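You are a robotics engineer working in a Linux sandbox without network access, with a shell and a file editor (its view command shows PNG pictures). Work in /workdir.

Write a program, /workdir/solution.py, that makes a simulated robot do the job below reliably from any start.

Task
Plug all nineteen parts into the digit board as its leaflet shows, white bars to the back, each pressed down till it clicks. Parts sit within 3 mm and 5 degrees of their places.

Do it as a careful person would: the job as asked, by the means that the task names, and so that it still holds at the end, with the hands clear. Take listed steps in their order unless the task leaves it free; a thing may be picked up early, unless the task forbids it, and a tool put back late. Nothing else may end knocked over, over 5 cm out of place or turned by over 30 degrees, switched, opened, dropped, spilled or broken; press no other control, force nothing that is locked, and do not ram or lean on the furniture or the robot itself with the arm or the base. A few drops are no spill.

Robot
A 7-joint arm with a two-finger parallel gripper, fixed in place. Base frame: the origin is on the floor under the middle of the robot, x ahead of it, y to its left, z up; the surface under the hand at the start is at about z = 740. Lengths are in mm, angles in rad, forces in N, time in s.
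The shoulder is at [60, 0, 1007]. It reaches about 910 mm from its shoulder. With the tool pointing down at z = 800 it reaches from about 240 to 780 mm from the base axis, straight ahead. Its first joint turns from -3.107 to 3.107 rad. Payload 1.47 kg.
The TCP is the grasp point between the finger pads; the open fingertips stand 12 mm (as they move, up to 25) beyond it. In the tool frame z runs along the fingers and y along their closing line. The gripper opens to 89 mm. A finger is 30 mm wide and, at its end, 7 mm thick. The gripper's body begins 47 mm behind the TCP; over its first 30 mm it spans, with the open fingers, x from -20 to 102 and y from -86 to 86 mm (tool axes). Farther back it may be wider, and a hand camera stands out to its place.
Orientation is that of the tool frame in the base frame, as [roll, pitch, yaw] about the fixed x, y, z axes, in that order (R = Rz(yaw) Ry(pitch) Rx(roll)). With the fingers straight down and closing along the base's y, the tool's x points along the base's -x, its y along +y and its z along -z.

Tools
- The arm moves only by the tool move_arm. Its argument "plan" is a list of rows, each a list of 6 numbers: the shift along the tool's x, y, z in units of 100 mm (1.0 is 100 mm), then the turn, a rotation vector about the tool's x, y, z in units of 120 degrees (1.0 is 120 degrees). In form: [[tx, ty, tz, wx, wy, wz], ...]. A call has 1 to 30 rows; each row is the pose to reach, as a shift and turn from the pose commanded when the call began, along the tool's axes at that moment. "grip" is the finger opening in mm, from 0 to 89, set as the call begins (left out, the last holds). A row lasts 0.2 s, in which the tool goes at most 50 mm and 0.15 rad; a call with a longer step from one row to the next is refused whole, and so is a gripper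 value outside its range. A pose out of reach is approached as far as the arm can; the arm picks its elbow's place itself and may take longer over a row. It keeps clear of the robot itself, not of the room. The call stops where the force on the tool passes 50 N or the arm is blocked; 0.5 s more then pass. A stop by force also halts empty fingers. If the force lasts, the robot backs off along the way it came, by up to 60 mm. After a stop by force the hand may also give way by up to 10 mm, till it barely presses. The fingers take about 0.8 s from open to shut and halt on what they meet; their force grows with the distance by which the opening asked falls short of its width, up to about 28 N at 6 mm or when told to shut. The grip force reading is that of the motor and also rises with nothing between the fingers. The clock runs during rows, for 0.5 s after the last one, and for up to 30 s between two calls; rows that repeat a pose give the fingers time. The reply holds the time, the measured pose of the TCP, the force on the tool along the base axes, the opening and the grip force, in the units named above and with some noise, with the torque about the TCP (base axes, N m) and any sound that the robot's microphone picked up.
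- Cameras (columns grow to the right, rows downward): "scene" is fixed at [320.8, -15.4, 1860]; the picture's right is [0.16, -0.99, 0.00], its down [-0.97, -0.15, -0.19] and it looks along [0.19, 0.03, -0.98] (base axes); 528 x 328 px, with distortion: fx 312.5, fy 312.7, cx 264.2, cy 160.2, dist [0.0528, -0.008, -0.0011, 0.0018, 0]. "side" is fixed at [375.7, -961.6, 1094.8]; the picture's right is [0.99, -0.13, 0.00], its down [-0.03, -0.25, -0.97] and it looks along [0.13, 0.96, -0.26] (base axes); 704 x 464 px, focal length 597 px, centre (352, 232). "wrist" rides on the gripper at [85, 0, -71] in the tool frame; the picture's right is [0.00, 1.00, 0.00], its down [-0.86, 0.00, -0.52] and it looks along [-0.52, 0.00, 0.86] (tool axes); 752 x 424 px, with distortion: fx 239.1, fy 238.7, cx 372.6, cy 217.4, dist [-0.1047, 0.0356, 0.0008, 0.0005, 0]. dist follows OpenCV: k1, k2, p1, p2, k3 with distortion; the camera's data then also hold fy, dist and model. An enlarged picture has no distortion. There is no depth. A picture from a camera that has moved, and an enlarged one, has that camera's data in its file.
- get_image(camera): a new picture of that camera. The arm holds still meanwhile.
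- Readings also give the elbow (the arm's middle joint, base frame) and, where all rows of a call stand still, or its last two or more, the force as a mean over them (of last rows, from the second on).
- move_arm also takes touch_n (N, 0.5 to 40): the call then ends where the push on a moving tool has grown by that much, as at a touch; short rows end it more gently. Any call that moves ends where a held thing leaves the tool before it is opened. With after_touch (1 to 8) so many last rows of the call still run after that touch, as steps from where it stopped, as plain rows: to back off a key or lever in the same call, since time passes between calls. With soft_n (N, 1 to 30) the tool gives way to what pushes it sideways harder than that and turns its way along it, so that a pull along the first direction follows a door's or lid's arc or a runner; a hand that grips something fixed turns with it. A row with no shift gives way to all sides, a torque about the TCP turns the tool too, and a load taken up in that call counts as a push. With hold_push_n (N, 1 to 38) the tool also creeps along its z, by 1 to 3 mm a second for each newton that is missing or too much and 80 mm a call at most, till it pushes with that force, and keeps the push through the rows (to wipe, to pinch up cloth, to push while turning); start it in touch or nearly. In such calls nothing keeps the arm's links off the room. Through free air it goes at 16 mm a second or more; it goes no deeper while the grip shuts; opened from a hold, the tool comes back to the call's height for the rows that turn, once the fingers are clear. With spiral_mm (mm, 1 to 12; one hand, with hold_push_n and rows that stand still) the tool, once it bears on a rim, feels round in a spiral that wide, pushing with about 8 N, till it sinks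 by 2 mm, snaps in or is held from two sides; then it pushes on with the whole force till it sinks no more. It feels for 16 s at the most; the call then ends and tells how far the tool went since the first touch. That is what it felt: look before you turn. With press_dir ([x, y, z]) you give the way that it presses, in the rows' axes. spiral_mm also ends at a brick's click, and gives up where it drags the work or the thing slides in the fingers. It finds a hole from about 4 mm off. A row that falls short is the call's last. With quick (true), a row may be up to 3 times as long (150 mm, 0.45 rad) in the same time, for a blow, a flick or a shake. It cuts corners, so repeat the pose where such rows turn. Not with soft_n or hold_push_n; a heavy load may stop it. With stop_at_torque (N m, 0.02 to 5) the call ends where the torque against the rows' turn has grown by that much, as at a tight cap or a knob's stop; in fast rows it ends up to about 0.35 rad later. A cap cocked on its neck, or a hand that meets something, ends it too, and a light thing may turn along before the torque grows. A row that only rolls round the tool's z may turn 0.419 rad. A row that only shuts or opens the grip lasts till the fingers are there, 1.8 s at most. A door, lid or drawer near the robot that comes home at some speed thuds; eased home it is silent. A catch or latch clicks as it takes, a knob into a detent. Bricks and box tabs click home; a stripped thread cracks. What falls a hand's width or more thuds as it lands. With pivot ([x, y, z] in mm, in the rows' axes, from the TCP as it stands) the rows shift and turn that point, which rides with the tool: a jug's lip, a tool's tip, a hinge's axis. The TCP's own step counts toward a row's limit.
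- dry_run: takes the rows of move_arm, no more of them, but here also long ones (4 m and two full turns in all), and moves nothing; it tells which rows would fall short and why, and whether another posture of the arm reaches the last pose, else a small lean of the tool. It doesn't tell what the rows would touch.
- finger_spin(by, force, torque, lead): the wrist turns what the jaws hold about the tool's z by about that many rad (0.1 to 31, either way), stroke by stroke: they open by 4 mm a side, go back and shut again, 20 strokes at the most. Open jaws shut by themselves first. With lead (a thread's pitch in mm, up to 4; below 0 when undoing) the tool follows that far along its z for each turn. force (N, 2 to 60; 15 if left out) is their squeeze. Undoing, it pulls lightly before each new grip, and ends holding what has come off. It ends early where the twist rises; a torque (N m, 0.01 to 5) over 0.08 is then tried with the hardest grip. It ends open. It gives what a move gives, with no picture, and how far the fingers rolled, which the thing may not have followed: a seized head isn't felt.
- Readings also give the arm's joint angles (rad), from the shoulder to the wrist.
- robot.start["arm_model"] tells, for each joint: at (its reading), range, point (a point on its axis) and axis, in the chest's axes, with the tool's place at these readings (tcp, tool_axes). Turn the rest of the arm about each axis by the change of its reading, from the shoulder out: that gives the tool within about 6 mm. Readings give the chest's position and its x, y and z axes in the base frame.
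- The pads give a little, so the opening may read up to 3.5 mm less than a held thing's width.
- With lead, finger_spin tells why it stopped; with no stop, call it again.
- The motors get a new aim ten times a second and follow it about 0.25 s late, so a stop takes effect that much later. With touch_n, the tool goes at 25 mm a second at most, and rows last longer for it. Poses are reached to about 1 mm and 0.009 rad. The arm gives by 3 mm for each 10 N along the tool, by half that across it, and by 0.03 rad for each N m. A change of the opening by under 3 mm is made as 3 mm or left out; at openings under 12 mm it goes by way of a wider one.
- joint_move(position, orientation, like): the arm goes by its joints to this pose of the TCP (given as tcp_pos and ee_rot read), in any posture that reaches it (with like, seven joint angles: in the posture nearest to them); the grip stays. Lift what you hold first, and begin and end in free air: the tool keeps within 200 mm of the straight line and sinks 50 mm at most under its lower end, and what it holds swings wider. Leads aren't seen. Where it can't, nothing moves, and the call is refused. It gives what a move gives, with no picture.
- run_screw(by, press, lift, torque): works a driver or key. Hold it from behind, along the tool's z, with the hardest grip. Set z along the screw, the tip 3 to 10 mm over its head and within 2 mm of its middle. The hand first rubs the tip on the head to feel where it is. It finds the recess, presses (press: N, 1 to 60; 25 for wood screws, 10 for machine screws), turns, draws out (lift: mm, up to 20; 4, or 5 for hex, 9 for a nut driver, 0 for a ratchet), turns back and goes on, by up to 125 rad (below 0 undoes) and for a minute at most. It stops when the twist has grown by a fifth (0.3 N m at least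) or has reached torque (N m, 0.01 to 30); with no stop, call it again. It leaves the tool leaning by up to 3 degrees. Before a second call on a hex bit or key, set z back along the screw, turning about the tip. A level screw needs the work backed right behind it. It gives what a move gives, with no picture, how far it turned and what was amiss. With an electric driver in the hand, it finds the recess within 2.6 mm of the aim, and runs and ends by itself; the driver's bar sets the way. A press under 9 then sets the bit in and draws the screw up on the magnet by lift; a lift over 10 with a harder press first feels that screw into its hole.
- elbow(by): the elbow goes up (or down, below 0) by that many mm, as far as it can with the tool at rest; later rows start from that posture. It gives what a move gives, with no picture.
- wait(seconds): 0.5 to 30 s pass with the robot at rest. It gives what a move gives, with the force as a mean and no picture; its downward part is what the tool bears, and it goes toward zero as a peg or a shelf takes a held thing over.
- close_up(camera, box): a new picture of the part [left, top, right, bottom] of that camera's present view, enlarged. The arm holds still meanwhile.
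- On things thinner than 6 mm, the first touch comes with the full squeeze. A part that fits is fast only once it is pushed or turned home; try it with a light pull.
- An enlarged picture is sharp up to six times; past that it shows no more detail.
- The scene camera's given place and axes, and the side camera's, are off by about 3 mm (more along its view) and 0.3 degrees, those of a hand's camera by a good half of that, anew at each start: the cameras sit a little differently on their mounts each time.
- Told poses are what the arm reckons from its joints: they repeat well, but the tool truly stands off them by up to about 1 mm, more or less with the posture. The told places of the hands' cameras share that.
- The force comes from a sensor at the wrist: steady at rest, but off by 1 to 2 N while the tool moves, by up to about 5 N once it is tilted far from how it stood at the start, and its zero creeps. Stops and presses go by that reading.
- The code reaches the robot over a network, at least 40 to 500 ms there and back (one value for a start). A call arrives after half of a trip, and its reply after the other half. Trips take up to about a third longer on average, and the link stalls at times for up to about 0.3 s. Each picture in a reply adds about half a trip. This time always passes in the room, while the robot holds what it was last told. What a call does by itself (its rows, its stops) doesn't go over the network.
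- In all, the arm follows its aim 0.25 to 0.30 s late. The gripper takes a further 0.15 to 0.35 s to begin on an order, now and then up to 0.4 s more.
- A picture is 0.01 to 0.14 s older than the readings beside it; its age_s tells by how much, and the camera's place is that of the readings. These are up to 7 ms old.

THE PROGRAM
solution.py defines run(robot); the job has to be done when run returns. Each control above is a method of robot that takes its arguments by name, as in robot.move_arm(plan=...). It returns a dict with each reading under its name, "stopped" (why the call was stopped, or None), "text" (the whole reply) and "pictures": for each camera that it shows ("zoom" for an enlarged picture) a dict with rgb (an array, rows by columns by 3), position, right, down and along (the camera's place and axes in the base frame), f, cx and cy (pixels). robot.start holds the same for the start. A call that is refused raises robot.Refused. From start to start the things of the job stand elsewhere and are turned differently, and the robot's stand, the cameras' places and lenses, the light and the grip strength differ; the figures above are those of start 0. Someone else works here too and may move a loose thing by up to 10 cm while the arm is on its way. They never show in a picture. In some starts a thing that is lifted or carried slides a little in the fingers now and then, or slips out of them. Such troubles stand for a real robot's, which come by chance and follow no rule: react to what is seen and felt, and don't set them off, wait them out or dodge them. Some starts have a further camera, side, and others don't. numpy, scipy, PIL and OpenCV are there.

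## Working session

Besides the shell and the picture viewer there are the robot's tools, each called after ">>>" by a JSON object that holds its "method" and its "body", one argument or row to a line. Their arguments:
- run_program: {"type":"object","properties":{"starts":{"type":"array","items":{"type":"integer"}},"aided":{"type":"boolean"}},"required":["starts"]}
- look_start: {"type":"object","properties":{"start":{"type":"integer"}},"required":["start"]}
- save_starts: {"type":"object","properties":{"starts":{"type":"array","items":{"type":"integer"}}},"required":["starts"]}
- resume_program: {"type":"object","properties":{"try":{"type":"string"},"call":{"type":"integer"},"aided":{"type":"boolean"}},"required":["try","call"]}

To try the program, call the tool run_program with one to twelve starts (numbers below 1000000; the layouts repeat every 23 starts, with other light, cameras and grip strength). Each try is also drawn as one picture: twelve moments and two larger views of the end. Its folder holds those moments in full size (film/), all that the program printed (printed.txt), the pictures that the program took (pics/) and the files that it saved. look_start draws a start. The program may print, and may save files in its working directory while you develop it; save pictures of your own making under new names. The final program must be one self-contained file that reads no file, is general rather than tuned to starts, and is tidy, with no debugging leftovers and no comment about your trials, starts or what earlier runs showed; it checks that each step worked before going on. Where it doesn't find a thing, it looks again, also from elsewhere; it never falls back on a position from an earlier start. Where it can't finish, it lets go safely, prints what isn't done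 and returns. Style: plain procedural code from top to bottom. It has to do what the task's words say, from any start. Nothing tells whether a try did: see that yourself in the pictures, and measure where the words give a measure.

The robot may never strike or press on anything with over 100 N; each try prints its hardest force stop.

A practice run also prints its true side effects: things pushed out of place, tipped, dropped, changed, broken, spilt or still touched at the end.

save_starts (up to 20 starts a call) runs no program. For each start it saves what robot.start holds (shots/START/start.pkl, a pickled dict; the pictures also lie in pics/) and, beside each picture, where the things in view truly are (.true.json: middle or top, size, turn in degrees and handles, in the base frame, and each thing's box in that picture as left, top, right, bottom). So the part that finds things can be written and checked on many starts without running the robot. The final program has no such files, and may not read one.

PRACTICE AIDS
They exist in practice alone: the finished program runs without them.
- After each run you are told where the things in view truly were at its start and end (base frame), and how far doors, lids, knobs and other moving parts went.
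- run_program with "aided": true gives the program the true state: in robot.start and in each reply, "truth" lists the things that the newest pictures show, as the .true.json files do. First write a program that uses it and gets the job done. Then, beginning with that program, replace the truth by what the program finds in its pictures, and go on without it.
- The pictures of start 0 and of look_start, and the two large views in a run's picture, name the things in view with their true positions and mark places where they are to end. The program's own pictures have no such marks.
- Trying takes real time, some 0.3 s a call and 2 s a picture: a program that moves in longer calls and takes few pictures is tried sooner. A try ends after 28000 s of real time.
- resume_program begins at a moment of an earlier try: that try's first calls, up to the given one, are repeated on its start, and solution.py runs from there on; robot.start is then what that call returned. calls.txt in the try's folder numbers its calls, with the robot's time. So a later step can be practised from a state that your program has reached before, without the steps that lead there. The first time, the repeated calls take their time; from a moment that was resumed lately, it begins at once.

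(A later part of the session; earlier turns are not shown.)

```bash
cd /workdir; cat src/60_plan.py src/70_work.py
```

```text
# ---------------------------------------------------------------- choosing a grasp

def facing_pads(kind, axis):
    """For fingers closing along an axis of the part: their width, the middle, and the points that pads can bear on."""
    size, pins, top = KINDS[kind]
    if axis == 2:
        width = PIN_LENGTH + size[2] + top[3]
        return width, np.array([0, 0, width / 2 - PIN_LENGTH]), np.array([(a, b + c, 0) for a, b in pins for c in (-2, 2)])
    points, normals, _ = box_faces(*part_boxes(kind)[0][1:], 2.0, inset=True)
    return size[axis], body_middle(kind), points[normals[:, axis] > 0] - body_middle(kind)


@lru_cache(None)
def grasp_table(kind, axis):
    """Poses of the tool in the part's frame for one closing axis: poses, turn numbers, costs and overhangs.

    The overhang is how far above its seat the part is when the fingers just clear the board.
    """
    width, middle, bearing = facing_pads(kind, axis)
    stride = 2.5 if is_large(kind) else 1.0
    offsets = stride * np.array([(side, 0, depth) for side in np.arange(-12, 12.1, 1.5) for depth in range(-10, 11)])
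    offsets = offsets[offsets[:, 2] < 14]
    closing, first = np.eye(3)[axis], np.eye(3)[(axis + 1) % 3]
    rows = []
    for number, angle in enumerate(range(0, 360, 5)):
        along = turn("xyz"[axis], angle) @ first
        rotation = np.column_stack([np.cross(closing, along), closing, along])
        local = (bearing @ rotation)[None] - offsets[:, None]
        covered = (abs(local[..., 0]) < 14) & (local[..., 2] < -1) & (local[..., 2] > -30)
        area = 60.0 * covered.all(1) if axis == 2 else 4.0 * covered.sum(1)
        lever = length((covered[..., None] * (bearing @ rotation)[:, ::2]).sum(1) / np.maximum(covered.sum(1), 1)[:, None])
        costs = (250 if is_large(kind) else 110) / np.maximum(area, 1) + 0.03 * lever + (0.4, 0, 4)[axis]
        tools = pose(rotation, middle + (offsets - finger_tip(width) * UP) @ rotation.T)
        overhang = np.maximum(1.5 - carry(tools, finger_skin(width, 50))[..., 2].min(1), 0)
        rows.append([column[area >= (110 if is_large(kind) else 48)] for column in (tools, np.full(len(area), number), costs, overhang)])
    return [np.concatenate(column) for column in zip(*rows)]


@lru_cache(None)
def closing_points(width, gap):
    """Points on the ends of the open fingers, and on their tips once shut."""
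    reach = finger_tip(width) - finger_tip(width + 2 * gap)
    opened, shut = finger_skin(width + 2 * gap, 7.5) + max(reach, 0) * UP, finger_skin(width, 7.5)
    return np.vstack([opened[opened[:, 2] > finger_tip(width) - 30], shut[shut[:, 2] > finger_tip(width) - 1]])


def crowding(tools, points, margin, fixed, loose):
    """The cost of coming close to things with these points of the tool: infinite for fixed ones, high for loose ones."""
    placed = carry(tools, points)
    hard = distance_to(placed, fixed, margin + 2).min(1) - margin
    soft = distance_to(placed, loose, margin + 2).min(1) - margin
    return (np.where(hard < 0, np.inf, 0.35 * (2 - hard) ** 2) + 0.5 * (2 - np.maximum(soft, 0)) + (soft < 0) * (14 - soft))


def hand_cost(tools, width, loose):
    """The cost of the hand's body being at each pose, with the postures from which it comes down there."""
    costs, angles = crowding(tools, hand_skin(width, 13), 4.0, fixed_boxes(), loose), np.zeros((len(tools), 7))
    clear = np.isfinite(costs)
    if clear.any():
        angles[clear], strain = reaching(tools[clear], np.vstack([finger_skin(width, 50), 45 * UP]))
        costs[clear] += strain
    return costs, angles


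def approach(tools):
    """The way up from a grasp that keeps the part between the fingers."""
    closing = tools[..., :3, 1]
    return unit(UP - closing * closing[..., 2:])


def possible_grasps(part, gap):
    """The grasps that fit round a part where it lies, the best of each direction."""
    fixed, loose = (boxes_near(part.middle, boxes, 90) for boxes in (fixed_boxes(), loose_boxes(part)))
    grasps = []
    for axis in range(2 if is_large(part.kind) else 3):
        width = facing_pads(part.kind, axis)[0]
        tools, turns, costs, overhang = grasp_table(part.kind, axis)
        tools = part.frame @ tools
        usable = tools[:, 2, 2] < -np.cos(np.radians(56))
        usable[usable] = carry(tools[usable], finger_skin(width, 50))[..., 2].min(1) > bench.table
        if not usable.any():
            continue
        tools, turns, costs, overhang = (column[usable] for column in (tools, turns, costs, overhang))
        costs = costs + crowding(tools, closing_points(width, gap), 0.6, fixed, loose) + 1 + tools[:, 2, 2]
        order = np.argsort(costs + 0.12 * np.minimum(overhang, 8.5))
        best = order[np.unique((2 * turns + (overhang > 8.5))[order], return_index=True)[1]]
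        best = np.repeat(best[np.isfinite(costs[best])], 2)
        if not len(best):
            continue
        both = tools[best] @ pose(turn("z", 180 * np.arange(len(best))))
        above = shifted(both, 14 * approach(both))
        extra, angles = hand_cost(both, width + 2 * gap, loose_boxes(part))
        extra += 0.3 * crowding(above, closing_points(width, gap), 0.6, fixed, loose)
        extra += sum(5.0 * (angle_between(both, failed) < 22) for failed in part.failures)
        grasps += [SimpleNamespace(tool=tool, angles=posture, cost=cost, overhang=short, width=width, opening=width + 2 * gap,
                                   held=np.linalg.inv(tool) @ part.frame, pluggable=axis < 2 and short <= 8.5)
                   for tool, posture, cost, short in zip(both, angles, costs[best] + extra, overhang[best]) if np.isfinite(cost)]
    return grasps


def free_spots(part, count=3):
    """Places on the table in front of the board with the most room round them."""
    spots = carry(bench.board, [(x, y, 8 - BOARD_HEIGHT) for x in range(-260, -160, 15) for y in range(-300, 301, 15)])
    spots = spots[abs(spots[:, 1]) < 330]
    costs = -distance_to(spots, fixed_boxes()[1:] + loose_boxes(part), 75) + 0.03 * length(spots - (part.middle if part else arm.pose[:3, 3]))
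    chosen = []
    for _ in range(count):
        chosen.append(spots[costs.argmin()] - 8 * UP)
        costs = costs + 40 * (length(spots - chosen[-1]) < 70)
    return chosen


def resting_goals(part):
    """Poses on the free table from which a part is easier to plug in, with their costs."""
    if is_large(part.kind):
        rests = [(turn("z", yaw), 6) for yaw in range(0, 360, 45)]
        rests += [(turn("y", 90) @ turn("z", roll), 10) for roll in range(0, 360, 90)]
    else:
        rests = [(turn("y", 90) @ turn("z", roll), 6 + 4 * (roll % 180 > 0)) for roll in (0, 180, 48, -48, 132, -132)]
        rests += [(turn("y", 45) @ turn("z", roll), 10) for roll in (0, 180)]
    goals = []
    for spot in free_spots(part):
        bearing = np.degrees(np.arctan2(*(spot - arm.points[0])[1::-1]))
        for (rotation, cost), heading in product(rests, (65, 90, 115, -65, -90, -115)):
            frame = pose(turn("z", bearing + heading) @ rotation)
            points = carry(frame, part_skin(part.kind))
            frame = shifted(frame, spot - (*points[:, :2].mean(0), points[:, 2].min()))
            grasp_room = spot + turn("z", bearing + heading) @ (140, 0, 25)
            cost += 0.1 * (40 - distance_to(grasp_room, fixed_boxes()[1:] + loose_boxes(part), 40))
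            goals.append((frame, cost + 0.05 * (60 - distance_to(spot + 8 * UP, loose_boxes(part), 60))))
    return goals


def seats_of(kind, seat):
    return [seat] if is_large(kind) else [seat, seat @ pose(turn("z", 180))]


def releasing(goals, held, width):
    """The tool's poses that bring a held part to its goals, lifted till the fingers clear the surface; and the lifts."""
    tools = goals @ np.linalg.inv(held)
    surface = np.where(goals[:, 2, 3] > bench.board[2, 3] - 1, goals[:, 2, 3], bench.table)
    surface = np.where(distance_to(goals[:, :3, 3], fixed_boxes()[1:2]) < 1, surface, bench.table)
    lifts = np.maximum(surface + 1.5 - carry(tools, closing_points(width, 5))[..., 2].min(1), 0)
    return shifted(tools, lifts[:, None] * UP), lifts


def release_cost(tools, width, loose):
    costs = crowding(tools, finger_skin(width + 10, 7.5), 0.6, fixed_boxes()[2:], loose)
    return costs + hand_cost(tools, width + 10, loose)[0]


def plan_move(part, seat):
    """The best grasp for a part and where to take it: to its seat, or else to the free table; None if there is none."""
    grasps = possible_grasps(part, 4.5)
    if min((grasp.cost for grasp in grasps), default=99) > 6:
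        grasps += possible_grasps(part, 2.5)
    goals = [(frame, 0) for frame in (seats_of(part.kind, seat) if seat is not None else [])] + resting_goals(part)
    frames, prices = (np.array(column) for column in zip(*goals))
    prices = prices + (prices > 0) * dice.uniform(0, 0.01 + max(len(part.failures) - 1, 0), len(prices))
    options = []
    for grasp in grasps:
        tools, lifts = releasing(frames, grasp.held, grasp.width)
        slant = np.degrees(np.arccos(abs(unit(carry(np.linalg.inv(grasp.held), arm.camera[:3, 3]))[2])))
        costs = grasp.cost + prices + 0.12 * lifts + (prices == 0) * (0.1 * max(0, 12 - slant) + 0.05 * max(0, slant - 40) + 0.6 * is_large(part.kind) * (1 + tools[:, 2, 2]))
        usable = (tools[:, 2, 2] < -np.cos(np.radians(63))) & np.where(prices == 0, grasp.pluggable, lifts < 14)
        options += [(costs[k], grasp, k, tools[k]) for k in np.flatnonzero(usable)]
    options.sort(key=lambda option: option[0])
    best = None
    for first in range(0, min(len(options), 600), 40):
        batch = options[first:first + 40]
        if best and batch[0][0] > best.cost - 0.5:
            break
        for width in {grasp.width for _, grasp, _, _ in batch}:
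            alike = [option for option in batch if option[1].width == width]
            extras = release_cost(np.array([option[3] for option in alike]), width, loose_boxes(part))
            for (cost, grasp, k, _), extra in zip(alike, extras):
                if cost + extra < (best.cost if best else np.inf):
                    best = SimpleNamespace(cost=cost + extra, grasp=grasp, goal=frames[k], plugs=prices[k] == 0)
    return best


# ---------------------------------------------------------------- handling a part

def forget(part):
    bench.parts = [other for other in bench.parts if other is not part]


def pick_up(part, grasp):
    """Takes a part, after a last look that it is still there."""
    part.failures.append(grasp.tool)
    set_grip(grasp.opening)
    travel(shifted(grasp.tool, 30 * approach(grasp.tool)), grasp.angles)
    views = facing([photograph(part.middle, 125)], part.middle, fixed_boxes() + loose_boxes(part), margin=0)
    fill, visible = agreement(part.kind, part.frame, views) if views else (1, 0)
    if visible > 0.3 and fill < (0.3 if part.kind == "black" else 0.55):
        raise Setback("the part isn't where it was")
    glide(grasp.tool, 4, touch_n=4)
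    if length(arm.pose[:3, 3] - grasp.tool[:3, 3]) > 3:
        raise Setback("the fingers met something on the way down")
    set_grip(grasp.width - 9)
    if abs(arm.width - grasp.width) > 3:
        set_grip(max(grasp.opening, arm.width + 6))
        raise Setback("the fingers didn't close on the part as planned")
    arm.held = SimpleNamespace(kind=part.kind, width=arm.width, failures=part.failures,
                               frame=grasp.held + np.outer([1, 0, 1, 0], [0, 0, 0, 1]) * (np.linalg.inv(arm.pose) @ part.frame - grasp.held))
    forget(part)
    rise(12)


def fit_held(view):
    """How the held part sits between the pads, and a grade for that.

    One picture tells little of distance and tilt, so a slide along the pads has to fit clearly better to count.
    """
    kind, frame = arm.held.kind, arm.pose @ arm.held.frame
    middle, view.hand = body_middle(kind), []
    views = facing([view], carry(frame, middle), [], margin=-30)
    sight = unit(carry(np.linalg.inv(frame), view.frame[:3, 3]) - middle)
    along, closing = np.outer(sight, sight), np.outer(arm.held.frame[1, :3], arm.held.frame[1, :3])
    across = np.eye(3) - along
    firm = block_diag(4 * across + 0.03 * along, 1e-4 * along + 2e-6 * across)
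    slid = block_diag(16 * np.eye(3) - 15 * closing, 2e-5 * np.eye(3) + 1e-2 * closing)
    options = []
    for slack, scatter in [(firm, 0), (firm, 1), (firm, 2), (slid, 0)] + [(slid, 1)] * 14:
        start = nudged(frame, scatter * dice.multivariate_normal(np.zeros(6), slack) * (slack is slid), middle)
        starts = nudged(start, scatter * dice.multivariate_normal(np.zeros(6), firm, 40), middle)
        fit = refine(kind, starts[np.subtract(*coverage(kind, starts, views)).argmax()], views, slack, (3, 2.5, 2, 1.5, 1, 0.8))
        moved = length(carry(fit, middle) - carry(frame, middle)) + 0.5 * angle_between(fit, frame)
        grade = edge_support(kind, fit, views) + agreement(kind, fit, views)[0]
        options.append((grade - 0.007 * moved - 0.06 * (slack is slid), fit))
    quality, fit = max(options, key=lambda option: option[0])
    arm.dbg = [max(o[0] for o in options[:3]), options[3][0], *sorted(o[0] for o in options[4:])[-3:]]
    return np.linalg.inv(arm.pose) @ fit, quality


def measure_held():
    """Measures the held part's pose anew; gives the picture."""
    held = arm.held
    view = photograph(carry(arm.pose @ held.frame, body_middle(held.kind)), 170 if is_large(held.kind) else 115)
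    frame, quality = fit_held(view)
    if quality > 0.8:
        held.frame = frame
    return view


def socket_error(view):
    """How far the sockets in a picture are from where the board's pose has them."""
    sockets, pixels = socket_sightings(view, bench.board, 2.5)
    errors = on_level(view, pixels, bench.board[2, 3]) - carry(bench.board, sockets)
    return np.median(errors, 0) if len(errors) > 1 else np.zeros(3)


def let_go():
    """Opens the fingers and draws them back along the part's sides."""
    arm.held = None
    set_grip(arm.width + 10)
    glide(shifted(arm.aim, 32 * approach(arm.aim)), 10)


def is_over(frame, seat, tolerance):
    """Whether a part stands upright over its seat, with the pins at least part way in."""
    return (length(frame[:2, 3] - seat[:2, 3]) < tolerance and angle_between(frame, seat) < 3 * tolerance
            and frame[2, 3] - seat[2, 3] < PIN_LENGTH - 3)


def insert(seat):
    """Brings the held part's pins into their sockets and lets go; they slide most of the way in by themselves."""
    held, hover = arm.held, (PIN_LENGTH + 7) * UP
    travel(shifted(seat, hover + 20 * UP) @ np.linalg.inv(held.frame))
    for offset in ((0, 0), (0, 0), (2, 0), (-2, 0)):
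        goal = shifted(seat, socket_error(measure_held()) + bench.board[:3, :2] @ offset)
        tools, lifts = releasing(goal[None], held.frame, round(held.width))
        if lifts[0] > 10.5 or not release_cost(tools, round(held.width), [])[0] < 20:
            raise Setback("the part sits too badly in the fingers")
        above = shifted(goal, hover) @ np.linalg.inv(held.frame)
        if glide(above, 5, touch_n=5):
            bench.stale = True
            raise Setback("something is in the way on the board")
        glide(shifted(tools[0], max(0, 3 - lifts[0]) * UP), 2.5, touch_n=6)
        if is_over(arm.pose @ held.frame, goal, 3):
            measure_held()
            if is_over(arm.pose @ held.frame, goal, 2.2):
                let_go()
                return
        glide(above, 7)
    raise Setback("the pins don't find the sockets")


def stands_at(kind, seat, views):
    """Whether the views show a part upright over its seat."""
    views = facing(views, carry(seat, body_middle(kind)), fixed_boxes(), margin=0)
    if not views:
        return False
    frames = shifted(seat, np.outer(range(1, 10, 2), UP))
    frame = refine(kind, frames[np.subtract(*coverage(kind, frames, views)).argmax()], views, (1, 1, 0.3, 0.005, 0.005, 0.02))
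    arm.dbg = [edge_support(kind, frame, views), agreement(kind, frame, views)[0], *(frame - seat)[:3, 3]]
    return is_over(frame, seat, 3) and edge_support(kind, frame, views) + agreement(kind, frame, views)[0] > 1.0


def press_home(kind, seat):
    """Presses a part down with the fingertips, on either side of its resistor, button or chip, till it clicks."""
    top = KINDS[kind][0][2] + (KINDS[kind][2][3] if kind == "display" else 0)
    seated = seat @ pose(DOWN, (0, 0, top + finger_tip(18)))
    rise()
    set_grip(18)
    travel(shifted(seated, 15 * UP))
    glide(shifted(seated, -4 * UP), 2, touch_n=2.5)
    home = False
    for force in (25, 34) if -2 < arm.pose[2, 3] - seated[2, 3] < 11 else ():
        reply = command(arm.robot.move_arm, arm.aim, plan=[[0.0] * 6] * 8, hold_push_n=force, soft_n=3)
        height = arm.pose[2, 3] - seated[2, 3]
        clicked = any(sound in reply["text"] for sound in ("snap", "click"))
        print("   press", force, round(height, 2), reply["ft_force"], reply["width"], clicked)
        home = abs(height) < (2 if clicked else 0.7 * (force > 30))
        if home:
            break
    command(arm.robot.move_arm, shifted(arm.aim, 50 * UP), plan=[[0, 0, -0.1 * k, 0, 0, 0] for k in (1, 2, 3, 5)])
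    if not home:
        bench.stale = True
        raise Setback("the part didn't click home")


def set_down():
    """Lowers the held part till it touches the table, lets go, and notes where it lies."""
    held = arm.held
    drop = carry(arm.aim, moving_points())[:, 2].min() - bench.table
    glide(shifted(arm.aim, -drop * UP), 3, touch_n=3)
    frame = arm.pose @ held.frame
    let_go()
    bench.parts.append(SimpleNamespace(kind=held.kind, frame=frame, middle=carry(frame, body_middle(held.kind)),
                                       quality=SURE + 0.1, failures=held.failures))


def lay_down(goal):
    """Puts the held part on the free table."""
    tool = releasing(goal[None], arm.held.frame, round(arm.held.width))[0][0]
    travel(shifted(tool, 14 * UP))
    set_down()


def make_safe():
    """After a setback: sets down whatever is still between the fingers, and lifts the hand clear."""
    for attempt in range(6):
        try:
            rise(20)
            if arm.width < arm.asked + 2.5:
                return
            if not arm.held:
                arm.held = SimpleNamespace(kind="green", width=arm.width, frame=pose(position=(0, 0, 15)), failures=[])
            spot = free_spots(None)[attempt % 3]
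            heading = np.degrees(np.arctan2(*arm.aim[1::-1, 1])) + 90 if attempt % 2 else 0
            travel(pose(turn("z", heading) @ DOWN, spot + 75 * UP))
            set_down()
        except Setback as setback:
            print(f"While clearing the hand: {setback}.")


# ---------------------------------------------------------------- the job

def on_board(part):
    return (abs(carry(np.linalg.inv(bench.board), part.middle)[:2]) < (BOARD_LENGTH / 2 - 5, BOARD_WIDTH / 2 - 5)).all()


def next_part(kind):
    """The part to handle next: one that lies on the board, else the likeliest and nearest of the wanted kind."""
    def rank(part):
        return len(part.failures) / 2 - 3 * on_board(part) - 3 * min(part.quality, SURE) + length(part.middle - arm.pose[:3, 3]) / 600

    strays = [part for part in bench.parts if on_board(part) and part.quality > (LIKELY if part.kind == "black" else 1.3)]
    return min(strays + [part for part in bench.parts if part.kind == kind], default=None, key=rank)


def fill_place(kind, seat):
    """Finds a part of this kind, plugs it in and presses it home; tells whether that worked."""
    surveys = 0
    for _ in range(30):
        try:
            if bench.stale or next_part(kind) is None:
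                surveys += 1
                if surveys > 6:
                    break
                survey()
            candidate = next_part(kind)
            part = candidate and inspect(candidate)
            if part is None or part.quality < LIKELY - 0.1:
                forget(part)
                bench.stale = candidate is None or candidate.quality > SURE - 0.1
                continue
            if part.kind != kind or not any(is_over(part.frame, one, 2) for one in seats_of(kind, seat)):
                plan = plan_move(part, seat if part.kind == kind else None)
                if plan is None:
                    part.failures.append(np.eye(4))
                    raise Setback("no grasp fits")
                pick_up(part, plan.grasp)
                if not plan.plugs:
                    lay_down(plan.goal)
                    continue
                insert(plan.goal)
                if not stands_at(kind, seat, [photograph(seat[:3, 3], 130)]):
                    bench.parts.append(SimpleNamespace(kind=kind, frame=seat, middle=carry(seat, body_middle(kind)),
                                                       quality=SURE, failures=[]))
                    raise Setback("the part doesn't seem to stand in its sockets")
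            forget(part)
            press_home(kind, seat)
            bench.plugged.append((kind, seat))
            return True
        except Setback as setback:
            print(f"Trying again with the {kind} part: {setback}.")
            make_safe()
    return False


def run(robot):
    vars(bench).update(table=TABLE_GUESS, leaflets=[], racks=[], plugged=[], parts=[], clutter=[], stale=True)
    learn_arm(robot)
    if not find_board():
        print("Not done: the digit board wasn't found, so nothing is plugged in.")
        return
    for kind, x, y in PLACES:
        if not fill_place(kind, bench.board @ pose(position=(x, y, 0))):
            print(f"Not done: the {kind} part at ({x}, {y}) on the board.")
    rise()
```

```bash
cd /workdir; cat dev/debug.py dev/lib.py dev/log.py dev/h2.py dev/h7.py dev/p1.py dev/r1.py dev/build.sh dev/ed.py; ls runs; df -h /workdir; free -m
```

```text
# ---- dev hooks
import time as _time, pickle as _pk, os as _os
np.set_printoptions(suppress=True, precision=2, linewidth=200)
_T={}
_BUDGET=dict(pics=330)
class _Over(BaseException): pass
def _wrap(name, after=None):
    f=globals()[name]
    def g(*a,**k):
        t=_time.process_time()
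        try: r=f(*a,**k)
        finally: _T[name]=_T.get(name,0)+_time.process_time()-t
        if after: after(r,*a,**k)
        return r
    globals()[name]=g
def _pre(name,f0):
    f=globals()[name]
    def g(*a,**k): f0(*a,**k); return f(*a,**k)
    globals()[name]=g
_N={'calls':0,'pics':0,'n':0}
_W=_time.time()
_command=command
def command(control,target,**k):
    try: r=_command(control,target,**k)
    except Setback as e:
        if 'refused' in str(e): print('   REFUSED',str(e)[20:60],target[:3,3].round(),np.array(k.get('like',[])),'from',arm.pose[:3,3].round(),arm.angles)
        else: _N['calls']+=1; print('   SLIP',arm.width,arm.pose[:3,3])
        raise
    _N['calls']+=1; _N['t']=r['t']
    if r['stopped'] and 'as much as was asked' not in r['stopped']: print('   STOP',r['stopped'][:90],r['tcp_pos'],r['ft_force'])
    elif not r['stopped'] and 'hold_push_n' not in k and length(arm.pose[:3,3]-target[:3,3])>3: print('   SHORT',target[:3,3],r['tcp_pos'],r['ft_force'],r['joint angles'],[l for l in r['text'].split('\n') if ': ' not in l[:18]][:2])
    if 'touch_n' in k and r['stopped']: print('   touch',k['touch_n'],'off',arm.pose[:3,3]-target[:3,3],r['ft_force'])
    _h=[l for l in r['text'].split('\n') if l.startswith('heard')]
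    if _h and 'hold_push_n' not in k: print('   ',_h)
    return r
def _pic(v,*a):
    v.index=_N['pics']; _N['pics']+=1
    if _N['pics']>_BUDGET['pics']: raise _Over
_wrap('photograph',_pic)
def _slim(v): return dict(index=v.index,told=v.told,hand=v.hand,tool=v.tool)
def _dump(tag,**k):
    _N['n']+=1; _pk.dump(dict(bench=dict(vars(bench)),error=arm.camera_error,offset=arm.camera_offset,pose=arm.pose,held=arm.held,camera=arm.camera,**k),open(f"d{_N['n']:03d}_{tag}.pkl",'wb')); return _N['n']
_pre('read_survey',lambda views:_dump('survey',views=[_slim(v) for v in views]))
_pre('read_close_ups',lambda part,point,views:_dump('close',part=part,point=point,views=[_slim(v) for v in views]))
_pre('plan_move',lambda part,seat:_dump('plan',part=part,seat=seat,angles=arm.angles))
_pre('fill_place',lambda kind,seat:print(f"== {kind} {carry(np.linalg.inv(bench.board),seat[:3,3])[:2].round()} t={_N.get('t')} call {_N['calls']+_N['pics']} pic {_N['pics']} wall {_time.time()-_W:.0f}"))
_wrap('find_board',lambda r:print('board',bench.board[:3,3],round(np.degrees(bench.board[1,0]),2),arm.camera_offset,arm.camera_error[:3,3],bench.white))
_wrap('read_survey',lambda r,v:print(f"  survey d{_N['n']}",len(v),len(bench.racks),len(bench.leaflets),len(bench.clutter),' '.join(f'{p.kind[:3]}{p.quality:.1f}' for p in bench.parts)))
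_wrap('read_close_ups',lambda r,p,pt,v:print(f"  close d{_N['n']} {len(v)}v {p.kind} {p.middle.round()} q{p.quality:.2f} ->",r and f'{r.middle.round(1)} q{r.quality:.2f} up{r.frame[2,:3]} {np.array(r.dbg)}'))
def _plan(r,p,s):
    if r is None: print('  plan none'); return
    g=r.grasp; t=r.goal@np.linalg.inv(g.held)
    print(f"  plan d{_N['n']} {'plug' if r.plugs else 'stage'} cost {r.cost:.1f} ({g.cost:.1f}) w{g.width} o{g.opening} lean {np.degrees(np.arccos(-g.tool[2,2])):.0f}/{np.degrees(np.arccos(-t[2,2])):.0f} over {g.overhang:.1f}",'' if r.plugs else r.goal[:3,3].round())
_wrap('plan_move',_plan)
_mh=measure_held
def measure_held():
    old=arm.held.frame; v=_mh(); d=np.linalg.inv(old)@arm.held.frame
    n=_dump('held',views=[_slim(v)],old=old)
    print(f'  held d{n}',d[:3,3],np.degrees(Rotation.from_matrix(d[:3,:3]).as_rotvec()),np.array(arm.dbg),'w',arm.width,'sockets',socket_error(v)[:2]); return v
_wrap('measure_held'); _wrap('travel'); _wrap('viewpoints')
_wrap('stands_at',lambda r,kind,seat,views,*a:print(f"  stands {r} d{_dump('stands',kind=kind,seat=seat,views=[_slim(v) for v in views])}",np.array(arm.dbg)))
_run=run
def run(robot):
    print('wall start',_W)
    try: _run(robot)
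    except _Over: print('OVER BUDGET')
    finally: print('END',len(bench.plugged),_N,{k:round(v) for k,v in _T.items()},'wall',_time.time()-_W,_time.time())
import glob,os,sys,time
sys.path.insert(0,'/workdir/dev')
for _f in sorted(glob.glob('/workdir/src/*.py')): exec(compile(open(_f).read(),_f,'exec'))
from data import load, zooms
from mont import mont
from truth import truth
np.set_printoptions(suppress=True,precision=2,linewidth=160); arm.camera_offset=np.zeros(3); arm.pose=np.eye(4)
def draw(view,kind,frame,im=None,col=(0,255,0)):
    if im is None: im=(255*(view.rgb[...,::-1]/255)**.7).astype(np.uint8).copy()
    pts,ac,outer=outline(kind,frame,view)
    for p,o in zip(project(view,carry(frame,pts)),outer): cv2.circle(im,tuple((p*16).round().astype(int)),14,col if o else (255,0,255),-1,cv2.LINE_AA,4)
    for x,y in KINDS[kind][1]:
        a,b=project(view,carry(frame,[[x,y,0],[x,y,-PIN_LENGTH]])); cv2.line(im,tuple((a*16).astype(int)),tuple((b*16).astype(int)),(0,0,255),1,cv2.LINE_AA,4)
    _,lo,hi=part_boxes(kind)[1]; q=project(view,carry(frame,[[lo[0],lo[1],hi[2]],[lo[0],hi[1],hi[2]],[hi[0],hi[1],hi[2]],[hi[0],lo[1],hi[2]]]))
    cv2.polylines(im,[(q*16).astype(np.int32)],True,(255,255,0),1,cv2.LINE_AA,4)
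    return im
def crop(im,view,kind,frame,mm=45):
    c=project(view,carry(frame,[0,0,5.])); s=view.focal/np.linalg.norm(frame[:3,3]-view.frame[:3,3]); h=int(mm*s)
    return cv2.getRectSubPix(im,(2*h,2*h),(float(c[0]),float(c[1])))

def drawbox(im,proj,b,col):
    f,lo,hi=b; C=np.array(list(product(*zip(lo,hi)))); q=proj(carry(f,C))
    for i in range(8):
        for k in (1,2,4):
            if not i&k: cv2.line(im,tuple(np.clip(q[i],-9e3,9e3).astype(int)),tuple(np.clip(q[i|k],-9e3,9e3).astype(int)),col,1,cv2.LINE_AA)
def plan_picture(V,sc=1.0):
    c=bench.board[:3,3]; X,Y=np.meshgrid(np.arange(c[0]+360,c[0]-400,-1/sc),np.arange(c[1]+560,c[1]-560,-1/sc),indexing='ij'); P=np.stack([X,Y,0*X+747],-1)
    im=np.zeros(X.shape+(3,),np.float32); best=np.full(X.shape,1e9)
    for v in V:
        px=project(v,P); d=length(P-v.frame[:3,3])+1e6*~in_picture(v,px); m=(d<best)&(d<1e6); im[m]=sample(v.rgb,px)[m]; best[m]=d[m]
    im=(255*(im[...,::-1]/255)**.7).astype(np.uint8).copy()
    pr=lambda p:np.stack([(c[1]+560-p[...,1])*sc,(c[0]+360-p[...,0])*sc],-1)
    for b in fixed_boxes()[1:]: drawbox(im,pr,b,(255,0,0))
    for b in bench.clutter: drawbox(im,pr,b,(0,0,255))
    for p in bench.parts:
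        for b in part_boxes(p.kind,p.frame): drawbox(im,pr,b,(0,255,0))
        cv2.putText(im,f'{p.kind[:3]} {p.quality:.2f}',tuple((pr(p.middle)+(-20,-18)).astype(int)),0,.4,(0,255,255))
    return im
def set_board(V,y):
    arm.camera_error=np.eye(4); bench.board=calibrate(V,pose(position=[589,y,764])); bench.table=bench.board[2,3]-24; bench.white=paper_white(V)
    bench.racks,bench.leaflets,bench.plugged,bench.parts,bench.clutter=[],[],[],[],[]

import pickle
def restore(run,n):
    f=glob.glob(f'/workdir/runs/{run}/d{n:03d}_*.pkl')[0]; d=pickle.load(open(f,'rb'))
    vars(bench).update(d['bench']); arm.camera_error=d['error']; arm.camera_offset=d.get('offset',np.zeros(3)); arm.pose=d['pose']; arm.held=d['held']
    Z=sorted(glob.glob(f'/workdir/runs/{run}/pics/*zoom.png'),key=lambda f:int(f.split('/')[-1].split('_')[0]))
    d['V']=[]
    for v in d.get('views',[]):
        w=make_view(load(Z[v['index']]),v['hand']); w.file=Z[v['index']]; d['V'].append(w)
    return d
def bgr(view): return (255*(view.rgb[...,::-1]/255)**.7).astype(np.uint8).copy()
def label(im,t,y=14): cv2.putText(im,t,(3,y),0,.5,(0,255,255),1); return im
import sys,re
for run in sys.argv[1:]:
    print('#####',run); last=None; rep=0
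    for l in open(f'/workdir/runs/{run}/printed.txt'):
        l=l.rstrip()
        if any(k in l for k in ('SHORT','REFUSED','wall start')) and not ('SHORT' in l and 0): continue
        l=re.sub(r'\s+',' ',l).replace('[ ','[').replace(' ]',']').replace('Trying again with the','TRY').strip()
        if l.startswith('touch 2.5'): h=float(re.findall(r'-?[\d.]+',l)[3])-4; continue
        if l.startswith('press'): l=f"press h{h:.1f} "+' '.join(l.split()[1:3]+l.split()[-1:])
        if l.startswith('close'): l=re.sub(r'\[[^\]]*\]$','',l); l=re.sub(r'(\d)\.\d*(?=[ \]].* q\d.\d\d up)',r'\1',l) if 0 else l; l=re.sub(r' \[[^\]]*\] q\S+ ->','',l)
        if l.startswith('held'):
            m=re.findall(r'\[([^\]]*)\]',l); a=[float(x) for x in m[0].split()]; r=[float(x) for x in m[1].split()]; q=[float(x) for x in m[2].split()]
            l=f"{l.split()[1]} held {a[0]:.1f} {a[1]:.1f} {a[2]:.1f} r{r[1]:.1f} q{q[0]:.2f}/{max(q[1:]):.2f}"
        if l.startswith('stands True'): continue
        if l.startswith('touch'): l='touch'+l.split()[1]+' '+re.findall(r'-?[\d.]+',l)[3]
        if l.startswith('survey'): l=l[:150]
        print(('\n' if l.startswith(('==','TRY','close','survey','END','board','While','Not')) else ' | ')+l,end='')
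    print()
from lib import *
ims=[]
for spec in sys.argv[1:]:
  run,_,ns=spec.partition(':')
  ns=[int(f.split('/d')[-1][:3]) for f in sorted(glob.glob(f'/workdir/runs/{run}/d*_held.pkl'))] if not ns else list(map(int,ns.split(',')))
  last=-9
  for n in ns:
    d=restore(run,n); v=d['V'][0]; h=arm.held
    h.frame=prev if n==last+1 else d['old']; old=h.frame; last=n
    t=time.time(); prev=h.frame=fit_held(v)[0]; f=arm.pose@h.frame; D=np.linalg.inv(old)@h.frame
    print(run,n,h.kind,D[:3,3],np.degrees(Rotation.from_matrix(D[:3,:3]).as_rotvec()),np.array(arm.dbg),round(time.time()-t,2))
    im=bgr(v); draw(v,h.kind,f,im)
    c=project(v,carry(f,[0,0,10.])); im=cv2.getRectSubPix(im,(300,240),(float(np.clip(c[0],150,600)),float(np.clip(c[1],120,304)))) if not is_large(h.kind) else im[:,150:600]
    ims.append(label(im.copy(),f'{run[4:]} {n}'))
mont(ims[:30],'/tmp/o.png',3 if len(ims)<10 else 5,450 if len(ims)<10 else 300)
from lib import *
ims=[]
for spec in sys.argv[1:]:
  run,_,ns=spec.partition(':')
  for n in map(int,ns.split(',')):
    d=restore(run,n); v=d['V'][0]; h=arm.held; new=h.frame
    S=3; big=SimpleNamespace(**vars(v)); big.rgb=cv2.resize(v.rgb,None,fx=S,fy=S,interpolation=cv2.INTER_CUBIC).clip(0,255); big.focal=v.focal*S; big.centre=(v.centre+.5)*S-.5; big.screens=[]
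    im=bgr(big)
    for f,col in ((arm.pose@d['old'],(0,0,255)),(arm.pose@new,(0,255,0))):
        pts,ac,outer=outline(h.kind,f,big)
        for p in project(big,carry(f,pts)): cv2.circle(im,tuple((p*16).round().astype(int)),24,col,-1,cv2.LINE_AA,4)
    c=project(big,carry(arm.pose@new,[0,0,10.])); im=cv2.getRectSubPix(im,(800,700),(float(c[0]),float(c[1])))
    print(n,v.focal,v.centre,'cam in part',carry(np.linalg.inv(arm.pose@d['old']),v.frame[:3,3]),'pose gap',(np.linalg.inv(arm.pose)@v.frame)[:3,3])
    ims.append(label(im.copy(),f'{run[4:]} {n}'))
mont(ims,'/tmp/o.png',2 if len(ims)<5 else 4,740 if len(ims)<5 else 400)
from lib import *
import pickle
class R: start=pickle.load(open('/workdir/shots/0/start.pkl','rb'))
learn_arm(R)
for n in (39,43,37):
    d=restore('016_start0',n); arm.angles=d['angles']; r=plan_move(d['part'],d['seat']); g=r.grasp
    t=r.goal@np.linalg.inv(g.held)
    print(n,r.cost,'pick',g.tool[:3,3],g.tool[:3,2],g.tool[:3,0],g.angles,'plug',t[:3,3],t[:3,2],t[:3,0],reaching(t[None],finger_skin(32,50)))
    print([ (b[0][:3,3],b[1],b[2],np.degrees(np.arctan2(b[0][1,0],b[0][0,0]))) for b in bench.leaflets])
from lib import *
import re
for run in sys.argv[1:]:
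    s=int(run.split('start')[1])%23
    st=pickle.load(open(f'/workdir/shots/{s}/start.pkl','rb')); learn_arm(SimpleNamespace(start=st)); bench.table=740
    seen=set()
    for l in open(f'/workdir/runs/{run}/printed.txt'):
        if 'REFUSED' not in l: continue
        m=[np.array([float(x) for x in g.split()]) for g in re.findall(r'\[([^\]]*)\]',l)]
        if len(m[1])<7: print(l); continue
        key=tuple((m[0]/25).round())
        if key in seen: continue
        seen.add(key)
        f,P,_=chain(np.array([m[1],m[3]])); H=carry(f,hand_skin(89,30))
        print(m[0],m[1],'str',length(P[:,5]-P[:,1]).round(),'rad',from_stand(H).min(1).round(),'from',m[2],m[3])
#!/bin/sh
cd /workdir
if [ "$1" = clean ]; then cat src/*.py > solution.py; else cat src/*.py dev/debug.py $1 > solution.py; fi
python3 -m py_compile solution.py && rm -rf __pycache__
def sub(path,a,b,new):
    path='/workdir/src/'+path; s=open(path).read(); i=s.index(a); j=s.index(b,i+1) if b else len(s); open(path,'w').write(s[:i]+new+s[j:])
def rep(path,a,b):
    path='/workdir/src/'+path; s=open(path).read(); assert a in s,a; open(path,'w').write(s.replace(a,b))
002_start1
004_start0
005_start0
006_start0
007_start0
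008_start0
008_start11
008_start14
008_start22
008_start4
008_start7
009_start0
009_start13
009_start15
009_start19
009_start7
009_start8
010_start0
011_start0
012_start0
013_start0
014_start0
015_start0
016_start0
017_start17
017_start2
017_start3
017_start9
018_start0
018_start1
018_start10
018_start13
018_start15
018_start16
018_start22
018_start4
018_start5
018_start6
018_start7
018_start8
Filesystem      Size  Used Avail Use% Mounted on
/dev/vda        252G  2.6G   79G   4% /
               total        used        free      shared  buff/cache   available
Mem:            3984         352        3517          13         338        3632
Swap:              0           0           0
```

```bash
cd /workdir; python3 dev/log.py 018_start0 | cut -c1-420 | head -120
```

```text
##### 018_start0

board [589.28 10.03 763.58] -0.22 [-0.44 -1.92 0.13] [0.79 -0.02 -3.01] [144.76 140. 122.14]
== display [-0. -118.] t=22.4 call 12 pic 6 wall 33
survey d1 14 2 2 10 dis2.2 dec2.2 bei2.1 bei1.9 bei2.1 bei2.1 bei2.1 bei2.2 bei1.8 gre2.2 gre2.2 gre2.1 gre2.1 blu2.1 blu2.2 blu2.2 blu2.1 red2.2 bla1
close d2 2v display [650.7 -376.7 763.1] q2.08 up[-0. 0. 1.]  | plan d3 plug cost 1.2 (1.2) w62 o71.0 lean 10/10 over 0.0 | d4 held -0.8 0.9 -1.6 r-0.2 q1.48/1.52 | touch6 9.81 | d5 held 0.3 -0.1 -0.6 r-0.2 q1.56/1.51 | d6 held 0.6 0.2 0.6 r-0.2 q1.58/1.52 | press h1.6 25 -0.08 True
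== decoder [-0. 22.] t=166.7 call 73 pic 27 wall 929
close d8 2v decoder [802. 308.5 763.6] q2.29 up[0. 0. 1.]  | plan d9 plug cost 3.2 (1.8) w58 o67.0 lean 45/45 over 0.3 | d10 held -0.6 1.1 -2.5 r0.0 q1.71/1.82 | d11 held 0.4 -0.3 -0.0 r-0.0 q1.90/1.84 | press h1.5 25 0.32 True
== beige [84. -46.] t=264.4 call 104 pic 33 wall 1021
close d13 2v beige [437.6 143.4 747.8] q2.17 up[-1. 0.09 -0.04]  | plan d14 plug cost 3.4 (2.4) w32 o41.0 lean 37/55 over 7.6 | d15 held 0.2 -0.1 -3.2 r-1.5 q1.56/1.69 | d16 held -1.1 0.7 0.1 r0.1 q1.65/1.62 | press h1.6 25 0.12 True
== beige [56. -46.] t=350.1 call 134 pic 39 wall 1100
close d18 2v beige [727.3 -144.4 749.6] q2.10 up[-0.98 0.15 -0.1]  | plan d19 stage cost 7.0 (0.9) w32 o41.0 lean 13/15 over 12.0 [398. 308. 747.]
close d20 2v beige [387.9 311.5 746.6] q2.19 up[-1. 0. -0.]  | plan d21 plug cost 3.2 (2.1) w32 o41.0 lean 40/50 over 6.9 | SLIP 21.1 [376.1 316.1 827.7]
TRY beige part: the part slipped.
survey d22 14 2 2 8 bei2.1 bei2.0 bei2.1 bei2.1 bei1.8 gre2.1 gre2.2 gre2.1 gre2.2 blu2.1 blu2.2 blu2.2 blu2.1 red2.2 bla2.0 bei2.0 bla1.2 bla1.2
close d23 2v beige [731.8 -343. 746.6] q2.21 up[-1. 0. -0.]  | plan d24 plug cost 3.4 (1.7) w32 o41.0 lean 35/55 over 8.1 | d25 held -0.7 -0.3 -0.8 r0.1 q1.67/1.66 | d26 held 1.0 0.6 -2.5 r0.2 q1.65/1.70 | press h1.4 25 0.12 True
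== beige [28. -46.] t=615.8 call 225 pic 65 wall 1372
close d28 2v beige [437.3 -148.6 746.6] q2.18 up[-1. 0. 0.]  | plan d29 plug cost 4.3 (2.8) w32 o41.0 lean 45/45 over 6.7 | d30 held 0.3 0.3 -2.8 r-2.8 q1.44/1.67 | d31 held 1.8 -0.4 3.6 r-8.6 q1.43/1.57 | d32 held 0.3 -0.0 0.2 r0.1 q1.65/1.64 | touch6 10.64 | d33 held -0.2 0.0 -5.0 r0.5 q1.49/1.65 | touch6 7.55 | d34 held -0.1 0.4 0.0 r0.0 q1.74/1.68
TRY beige part: the part didn't click home. | Trying another viewpoint: no clear way was found. | Trying another viewpoint: no clear way was found. | Trying another viewpoint: no clear way was found.
survey d36 13 2 2 6 bei2.0 bei2.1 bei1.9 gre2.1 gre2.2 gre2.0 gre2.2 blu2.1 blu2.1 blu2.2 blu2.1 red2.2 bla1.9 bei2.0 bei2.0 bla1.4 bla1.4 bla1.2
close d37 2v beige [612.1 -34.6 770.6] q2.06 up[1. -0. 0.]  | plan d38 stage cost 6.6 (0.6) w32 o41.0 lean 0/0 over 9.5 [395. -256. 747.]
close d39 2v beige [394.7 -83.6 746.6] q2.11 up[-1. -0. -0.]  | plan d40 plug cost 4.6 (2.9) w32 o41.0 lean 35/55 over 8.1 | d41 held -0.2 0.3 -3.3 r1.1 q1.66/1.67 | d42 held -0.2 0.1 1.2 r-0.8 q1.67/1.67 | press h1.7 25 0.22 True
== beige [-0. -46.] t=1025.6 call 358 pic 96 wall 1833
close d44 2v beige [370.7 -159.6 746.6] q2.18 up[-1. 0. 0.]  | plan d45 plug cost 2.5 (1.6) w32 o41.0 lean 30/60 over 7.9 | d46 held 0.3 0.1 -3.4 r0.3 q1.66/1.69 | d47 held -0.0 -0.6 0.5 r-0.1 q1.68/1.56 | press h1.6 25 0.22 True
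== beige [-28. -46.] t=1112.7 call 389 pic 102 wall 1926
close d49 2v beige [548.4 -171. 765.9] q1.89 up[-0.04 0.26 0.97] 
close d50 3v beige [548.2 -171. 765.9] q1.88 up[-0.01 0.26 0.97] 
close d51 4v beige [548.1 -171.1 765.9] q1.86 up[0. 0.26 0.97]  | plan d52 stage cost 11.3 (0.9) w14 o23.0 lean 0/47 over 0.0 [392. -75. 751.]
close d53 2v beige [386. -87.4 746.6] q2.14 up[-1. 0. 0.]  | plan d54 plug cost 3.8 (2.0) w32 o41.0 lean 30/60 over 7.9
TRY beige part: the part isn't where it was.
close d55 2v beige [391. 312.9 746.6] q2.20 up[1. -0. 0.]  | plan d56 plug cost 3.5 (1.7) w32 o41.0 lean 30/60 over 7.9 | d57 held -0.0 0.1 -4.5 r-0.3 q1.57/1.65 | d58 held -0.5 0.2 0.4 r-0.1 q1.63/1.57 | press h1.4 25 0.12 True
== beige [-56. -46.] t=1312.3 call 457 pic 116 wall 2147
close d60 2v beige [385.3 -260.6 746.6] q2.18 up[1. -0. 0.]  | plan d61 plug cost 4.8 (1.7) w32 o41.0 lean 30/60 over 7.9 | d62 held 0.5 0.3 -7.3 r-3.4 q1.52/1.63
TRY beige part: the part sits too badly in the fingers.
close d63 2v beige [389.3 -184.8 746.6] q2.17 up[-1. 0. -0.]  | plan d64 plug cost 4.6 (1.5) w32 o41.0 lean 30/60 over 7.9 | d65 held 2.8 0.2 -4.7 r-0.9 q1.48/1.65 | d66 held -0.4 0.1 -0.1 r0.0 q1.66/1.64 | press h1.4 25 0.32 True
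== beige [-84. -46.] t=1467.7 call 511 pic 126 wall 2319
close d68 2v beige None
survey d69 14 2 2 7 gre2.1 gre2.2 gre2.0 gre2.1 blu2.2 blu2.1 blu2.2 blu2.1 red2.2 bla2.0 bla1.2 bla1.2
survey d70 14 2 2 6 gre2.1 gre2.2 gre2.1 gre2.1 blu2.2 blu2.2 blu2.2 blu2.1 red2.2 bla2.0 bei1.9 bla1.3 bla1.2 bla1.0
close d71 2v beige [325.7 -38.8 746.6] q2.12 up[-1. -0. -0.]  | plan d72 stage cost 7.4 (1.3) w32 o41.0 lean 25/25 over 17.0 [380. -119. 747.]
close d73 2v beige [371.9 -125.1 746.6] q2.18 up[-1. -0. 0.]  | plan d74 plug cost 5.9 (2.4) w32 o41.0 lean 55/35 over 5.3 | d75 held 2.2 -5.0 11.5 r1.6 q0.91/0.96
TRY beige part: the part sits too badly in the fingers.
While clearing the hand: the hand didn't get where it was sent.
While clearing the hand: a pose is out of reach.
While clearing the hand: no clear way was found.
While clearing the hand: a pose is out of reach.
While clearing the hand: no clear way was found.
While clearing the hand: a pose is out of reach. | SLIP 88.9 [388.4 -191.5 1158.3]
TRY beige part: the part slipped.
survey d76 14 2 2 6 gre2.1 gre2.2 gre2.0 gre2.1 blu2.1 blu2.2 blu2.2 blu2.1 red2.2 bla1.9 bei2.0 bla1.2 bla1.2 bla1.2 bla1.2
close d77 2v beige [349.8 -223.3 746.6] q2.15 up[-1. -0. 0.]  | plan d78 plug cost 6.0 (2.4) w32 o41.0 lean 55/35 over 5.3 | d79 held 1.7 0.4 -1.2 r6.3 q1.48/1.53
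TRY beige part: the part sits too badly in the fingers.
close d80 2v beige [374.9 -79.8 748.1] q2.17 up[-1. 0.02 0.01]  | plan d81 stage cost 6.8 (0.7) w32 o41.0 lean 6/5 over 9.8 [380. -149. 747.] | touch3 1.73
close d82 2v beige [372.2 -155.6 746.6] q2.14 up[-1. -0. 0.]  | plan d83 plug cost 6.2 (2.7) w32 o41.0 lean 55/35 over 5.3 | d84 held 1.6 1.8 -2.7 r5.8 q1.55/1.62 | touch6 7.96 | d85 held 0.3 -2.1 0.6 r0.1 q1.62/1.57 | d86 held 0.0 0.1 0.1 r0.0 q1.45/1.35 | press h1.8 25 0.42 True
== green [63. 84.] t=2145.7 call 727 pic 191 wall 3114
close d88 2v green [370.6 41.2 748.6] q2.10 up[-1. -0. 0.]  | plan d89 plug cost 3.3 (1.5) w32 o41.0 lean 35/55 over 4.4 | d90 held -1.6 -0.2 -0.3 r0.1 q1.60/1.56 | touch6 9.64 | d91 held 1.6 0.7 -3.3 r0.9 q1.66/1.67 | d92 held -0.1 -0.1 -0.3 r-0.1 q1.71/1.67 | press h1.5 25 -0.08 True
== green [21. 84.] t=2245.2 call 763 pic 198 wall 3203
close d94 2v green [720. 124.6 748.6] q2.18 up[1. 0. 0.]  | plan none
TRY green part: no grasp fits.
close d96 2v green [356.5 167.1 748.6] q2.22 up[1. 0. -0.]  | plan d97 plug cost 2.5 (1.3) w32 o41.0 lean 40/50 over 6.4 | d98 held -1.2 0.0 -2.9 r6.4 q1.43/1.75 | touch6 8.51 | d99 held -0.4 -0.2 0.1 r-0.0 q1.82/1.76 | touch6 8.56 | d100 held -0.3 -0.2 0.1 r-0.1 q1.78/1.74 | touch6 8.17 | d101 held 0.6 0.3 -0.1 r0.0 q1.81/1.76 | touch6 8.55
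TRY green part: the pins don't find the sockets.
close d102 2v green [400.6 104.5 748.6] q2.23 up[-1. 0. -0.]  | plan d103 stage cost 6.6 (0.5) w32 o41.0 lean 5/5 over 9.9 [388. 92. 749.]
close d104 2v green [810.6 -277.8 748.6] q2.11 up[1. -0. -0.]  | plan d105 plug cost 3.3 (1.4) w32 o41.0 lean 35/55 over 4.4 | d106 held -0.2 -0.1 -3.9 r-0.7 q1.60/1.62
TRY green part: the part sits too badly in the fingers.
close d107 2v green [393. -79. 748.6] q2.25 up[-1. 0. 0.]  | plan d108 stage cost 6.6 (0.5) w32 o41.0 lean 5/5 over 11.4 [374. -146. 749.]
close d109 2v green [373.3 -156.3 748.6] q2.25 up[-1. 0. 0.]  | plan d110 plug cost 2.5 (1.3) w32 o41.0 lean 40/50 over 6.4 | d111 held 1.3 -0.0 -2.3 r-6.4 q1.48/1.73 | touch6 8.31 | d112 held 0.5 -0.3 0.0 r-0.0 q1.80/1.75 | touch6 8.32 | d113 held -0.2 0.6 -0.0 r-0.0 q1.81/1.76 | d114 held -0.2 -0.1 -0.0 r-0.0 q1.82/1.77 | press h1.4 25 0.32 True
== green [-21. 84.] t=2648.7 call 909 pic 225 wall 3700
close d116 2v green [720. 124.7 748.6] q2.20 up[1. 0. 0.]  | plan none
TRY green part: no grasp fits.
close d118 2v green [720.1 124.5 748.6] q2.18 up[1. 0. 0.]  | plan none
TRY green part: no grasp fits.
close d120 2v green [389.5 102.7 748.6] q2.26 up[-1. -0. -0.]  | plan d121 plug cost 1.8 (1.5) w32 o41.0 lean 30/60 over 2.2 | d122 held 0.4 -0.0 -3.3 r0.6 q1.66/1.70 | d123 held -0.1 0.0 0.4 r-0.1 q1.77/1.71 | press h1.5 25 0.22 True
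== green [-63. 84.] t=2760.7 call 949 pic 235 wall 3848
close d125 2v green [719.8 124.8 748.6] q2.18 up[1. 0. 0.]  | plan none
TRY green part: no grasp fits.
close d127 2v green [720. 124.5 748.6] q2.19 up[1. 0. 0.]  | plan none
TRY green part: no grasp fits.
close d129 2v green [720. 124.6 748.6] q2.19 up[1. 0. 0.]  | plan none
TRY green part: no grasp fits.
close d131 2v green [720.1 124.6 748.6] q2.18 up[1. 0. 0.]  | plan none
TRY green part: no grasp fits.
close d133 2v green [719.9 124.7 748.6] q2.18 up[1. 0. 0.]  | plan none
TRY green part: no grasp fits.
close d135 2v green [719.9 124.7 748.6] q2.18 up[1. 0. 0.]  | plan none
TRY green part: no grasp fits.
close d137 2v green [719.9 124.4 748.6] q2.16 up[1. 0. 0.]  | plan none
TRY green part: no grasp fits.
close d139 2v green [719.9 124.5 748.6] q2.18 up[1. 0. 0.]  | plan none
TRY green part: no grasp fits.
close d141 2v green [720.1 124.5 748.6] q2.21 up[1. 0. 0.]  | plan none
TRY green part: no grasp fits.
close d143 2v green [720. 124.6 748.6] q2.16 up[1. 0. 0.]  | plan none
TRY green part: no grasp fits.
close d145 2v green [720. 124.4 748.6] q2.17 up[1. 0. 0.]  | plan none
TRY green part: no grasp fits.
close d147 2v green [720.1 124.6 748.6] q2.21 up[1. 0. 0.]  | plan none
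TRY green part: no grasp fits.
close d149 2v green [719.9 124.6 748.6] q2.16 up[1. 0. 0.]  | plan none
TRY green part: no grasp fits.
close d151 2v green [719.9 124.6 748.6] q2.19 up[1. 0. 0.]  | plan none
TRY green part: no grasp fits.
close d153 2v green [719.9 124.6 748.6] q2.17 up[1. 0. 0.]  | plan none
TRY green part: no grasp fits.
close d155 2v green [719.9 124.5 748.6] q2.19 up[1. 0. 0.]  | plan none
TRY green part: no grasp fits.
close d157 2v green [720. 124.5 748.6] q2.18 up[1. 0. 0.]  | plan none
TRY green part: no grasp fits.
close d159 2v green [720.1 124.7 748.6] q2.17 up[1. 0. 0.]  | plan none
TRY green part: no grasp fits.
close d161 2v green [720. 124.5 748.6] q2.19 up[1. 0. 0.]  | plan none
TRY green part: no grasp fits.
close d163 2v green [720. 124.6 748.6] q2.18 up[1. 0. 0.]  | plan none
TRY green part: no grasp fits.
close d165 2v green [720. 124.6 748.6] q2.15 up[1. 0. 0.]  | plan none
TRY green part: no grasp fits.
close d167 2v green [719.9 124.4 748.6] q2.18 up[1. 0. 0.]  | plan none
TRY green part: no grasp fits.
close d169 2v green [720.1 124.5 748.6] q2.17 up[1. 0. 0.]  | plan none
TRY green part: no grasp fits.
close d171 2v green [720. 124.6 748.6] q2.20 up[1. 0. 0.]  | plan none
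```

View /workdir/start0/pics/000_side.png

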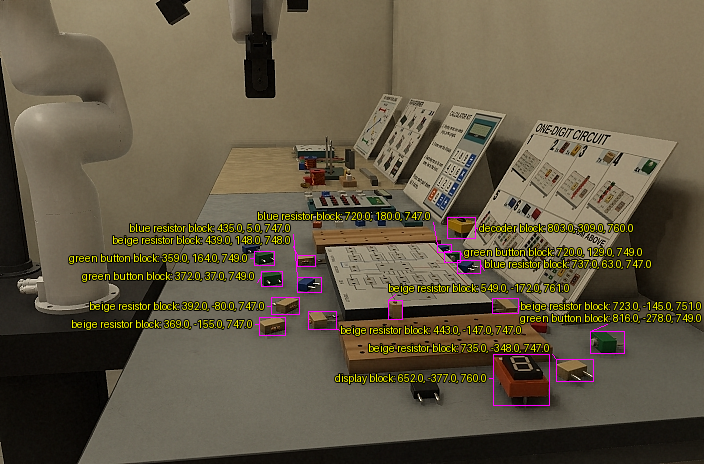

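```bash
cd /workdir/dev; OMP_NUM_THREADS=1 python3 h7.py 018_start0:15,30,46,98
```

```text
15 745.3 [368.3 100.6] cam in part [-35.94  -0.72 132.56] pose gap [ 86.3    0.72 -73.31]
30 744.7 [368.1  97.6] cam in part [-13.34  -0.73 135.53] pose gap [ 86.7    0.73 -73.38]
46 744.7 [368.1  87.6] cam in part [-44.84  -0.71 131.09] pose gap [ 86.69   0.71 -73.6 ]
98 744.7 [368.1  87.6] cam in part [ 22.83   0.66 135.51] pose gap [ 86.62   0.66 -73.56]
```

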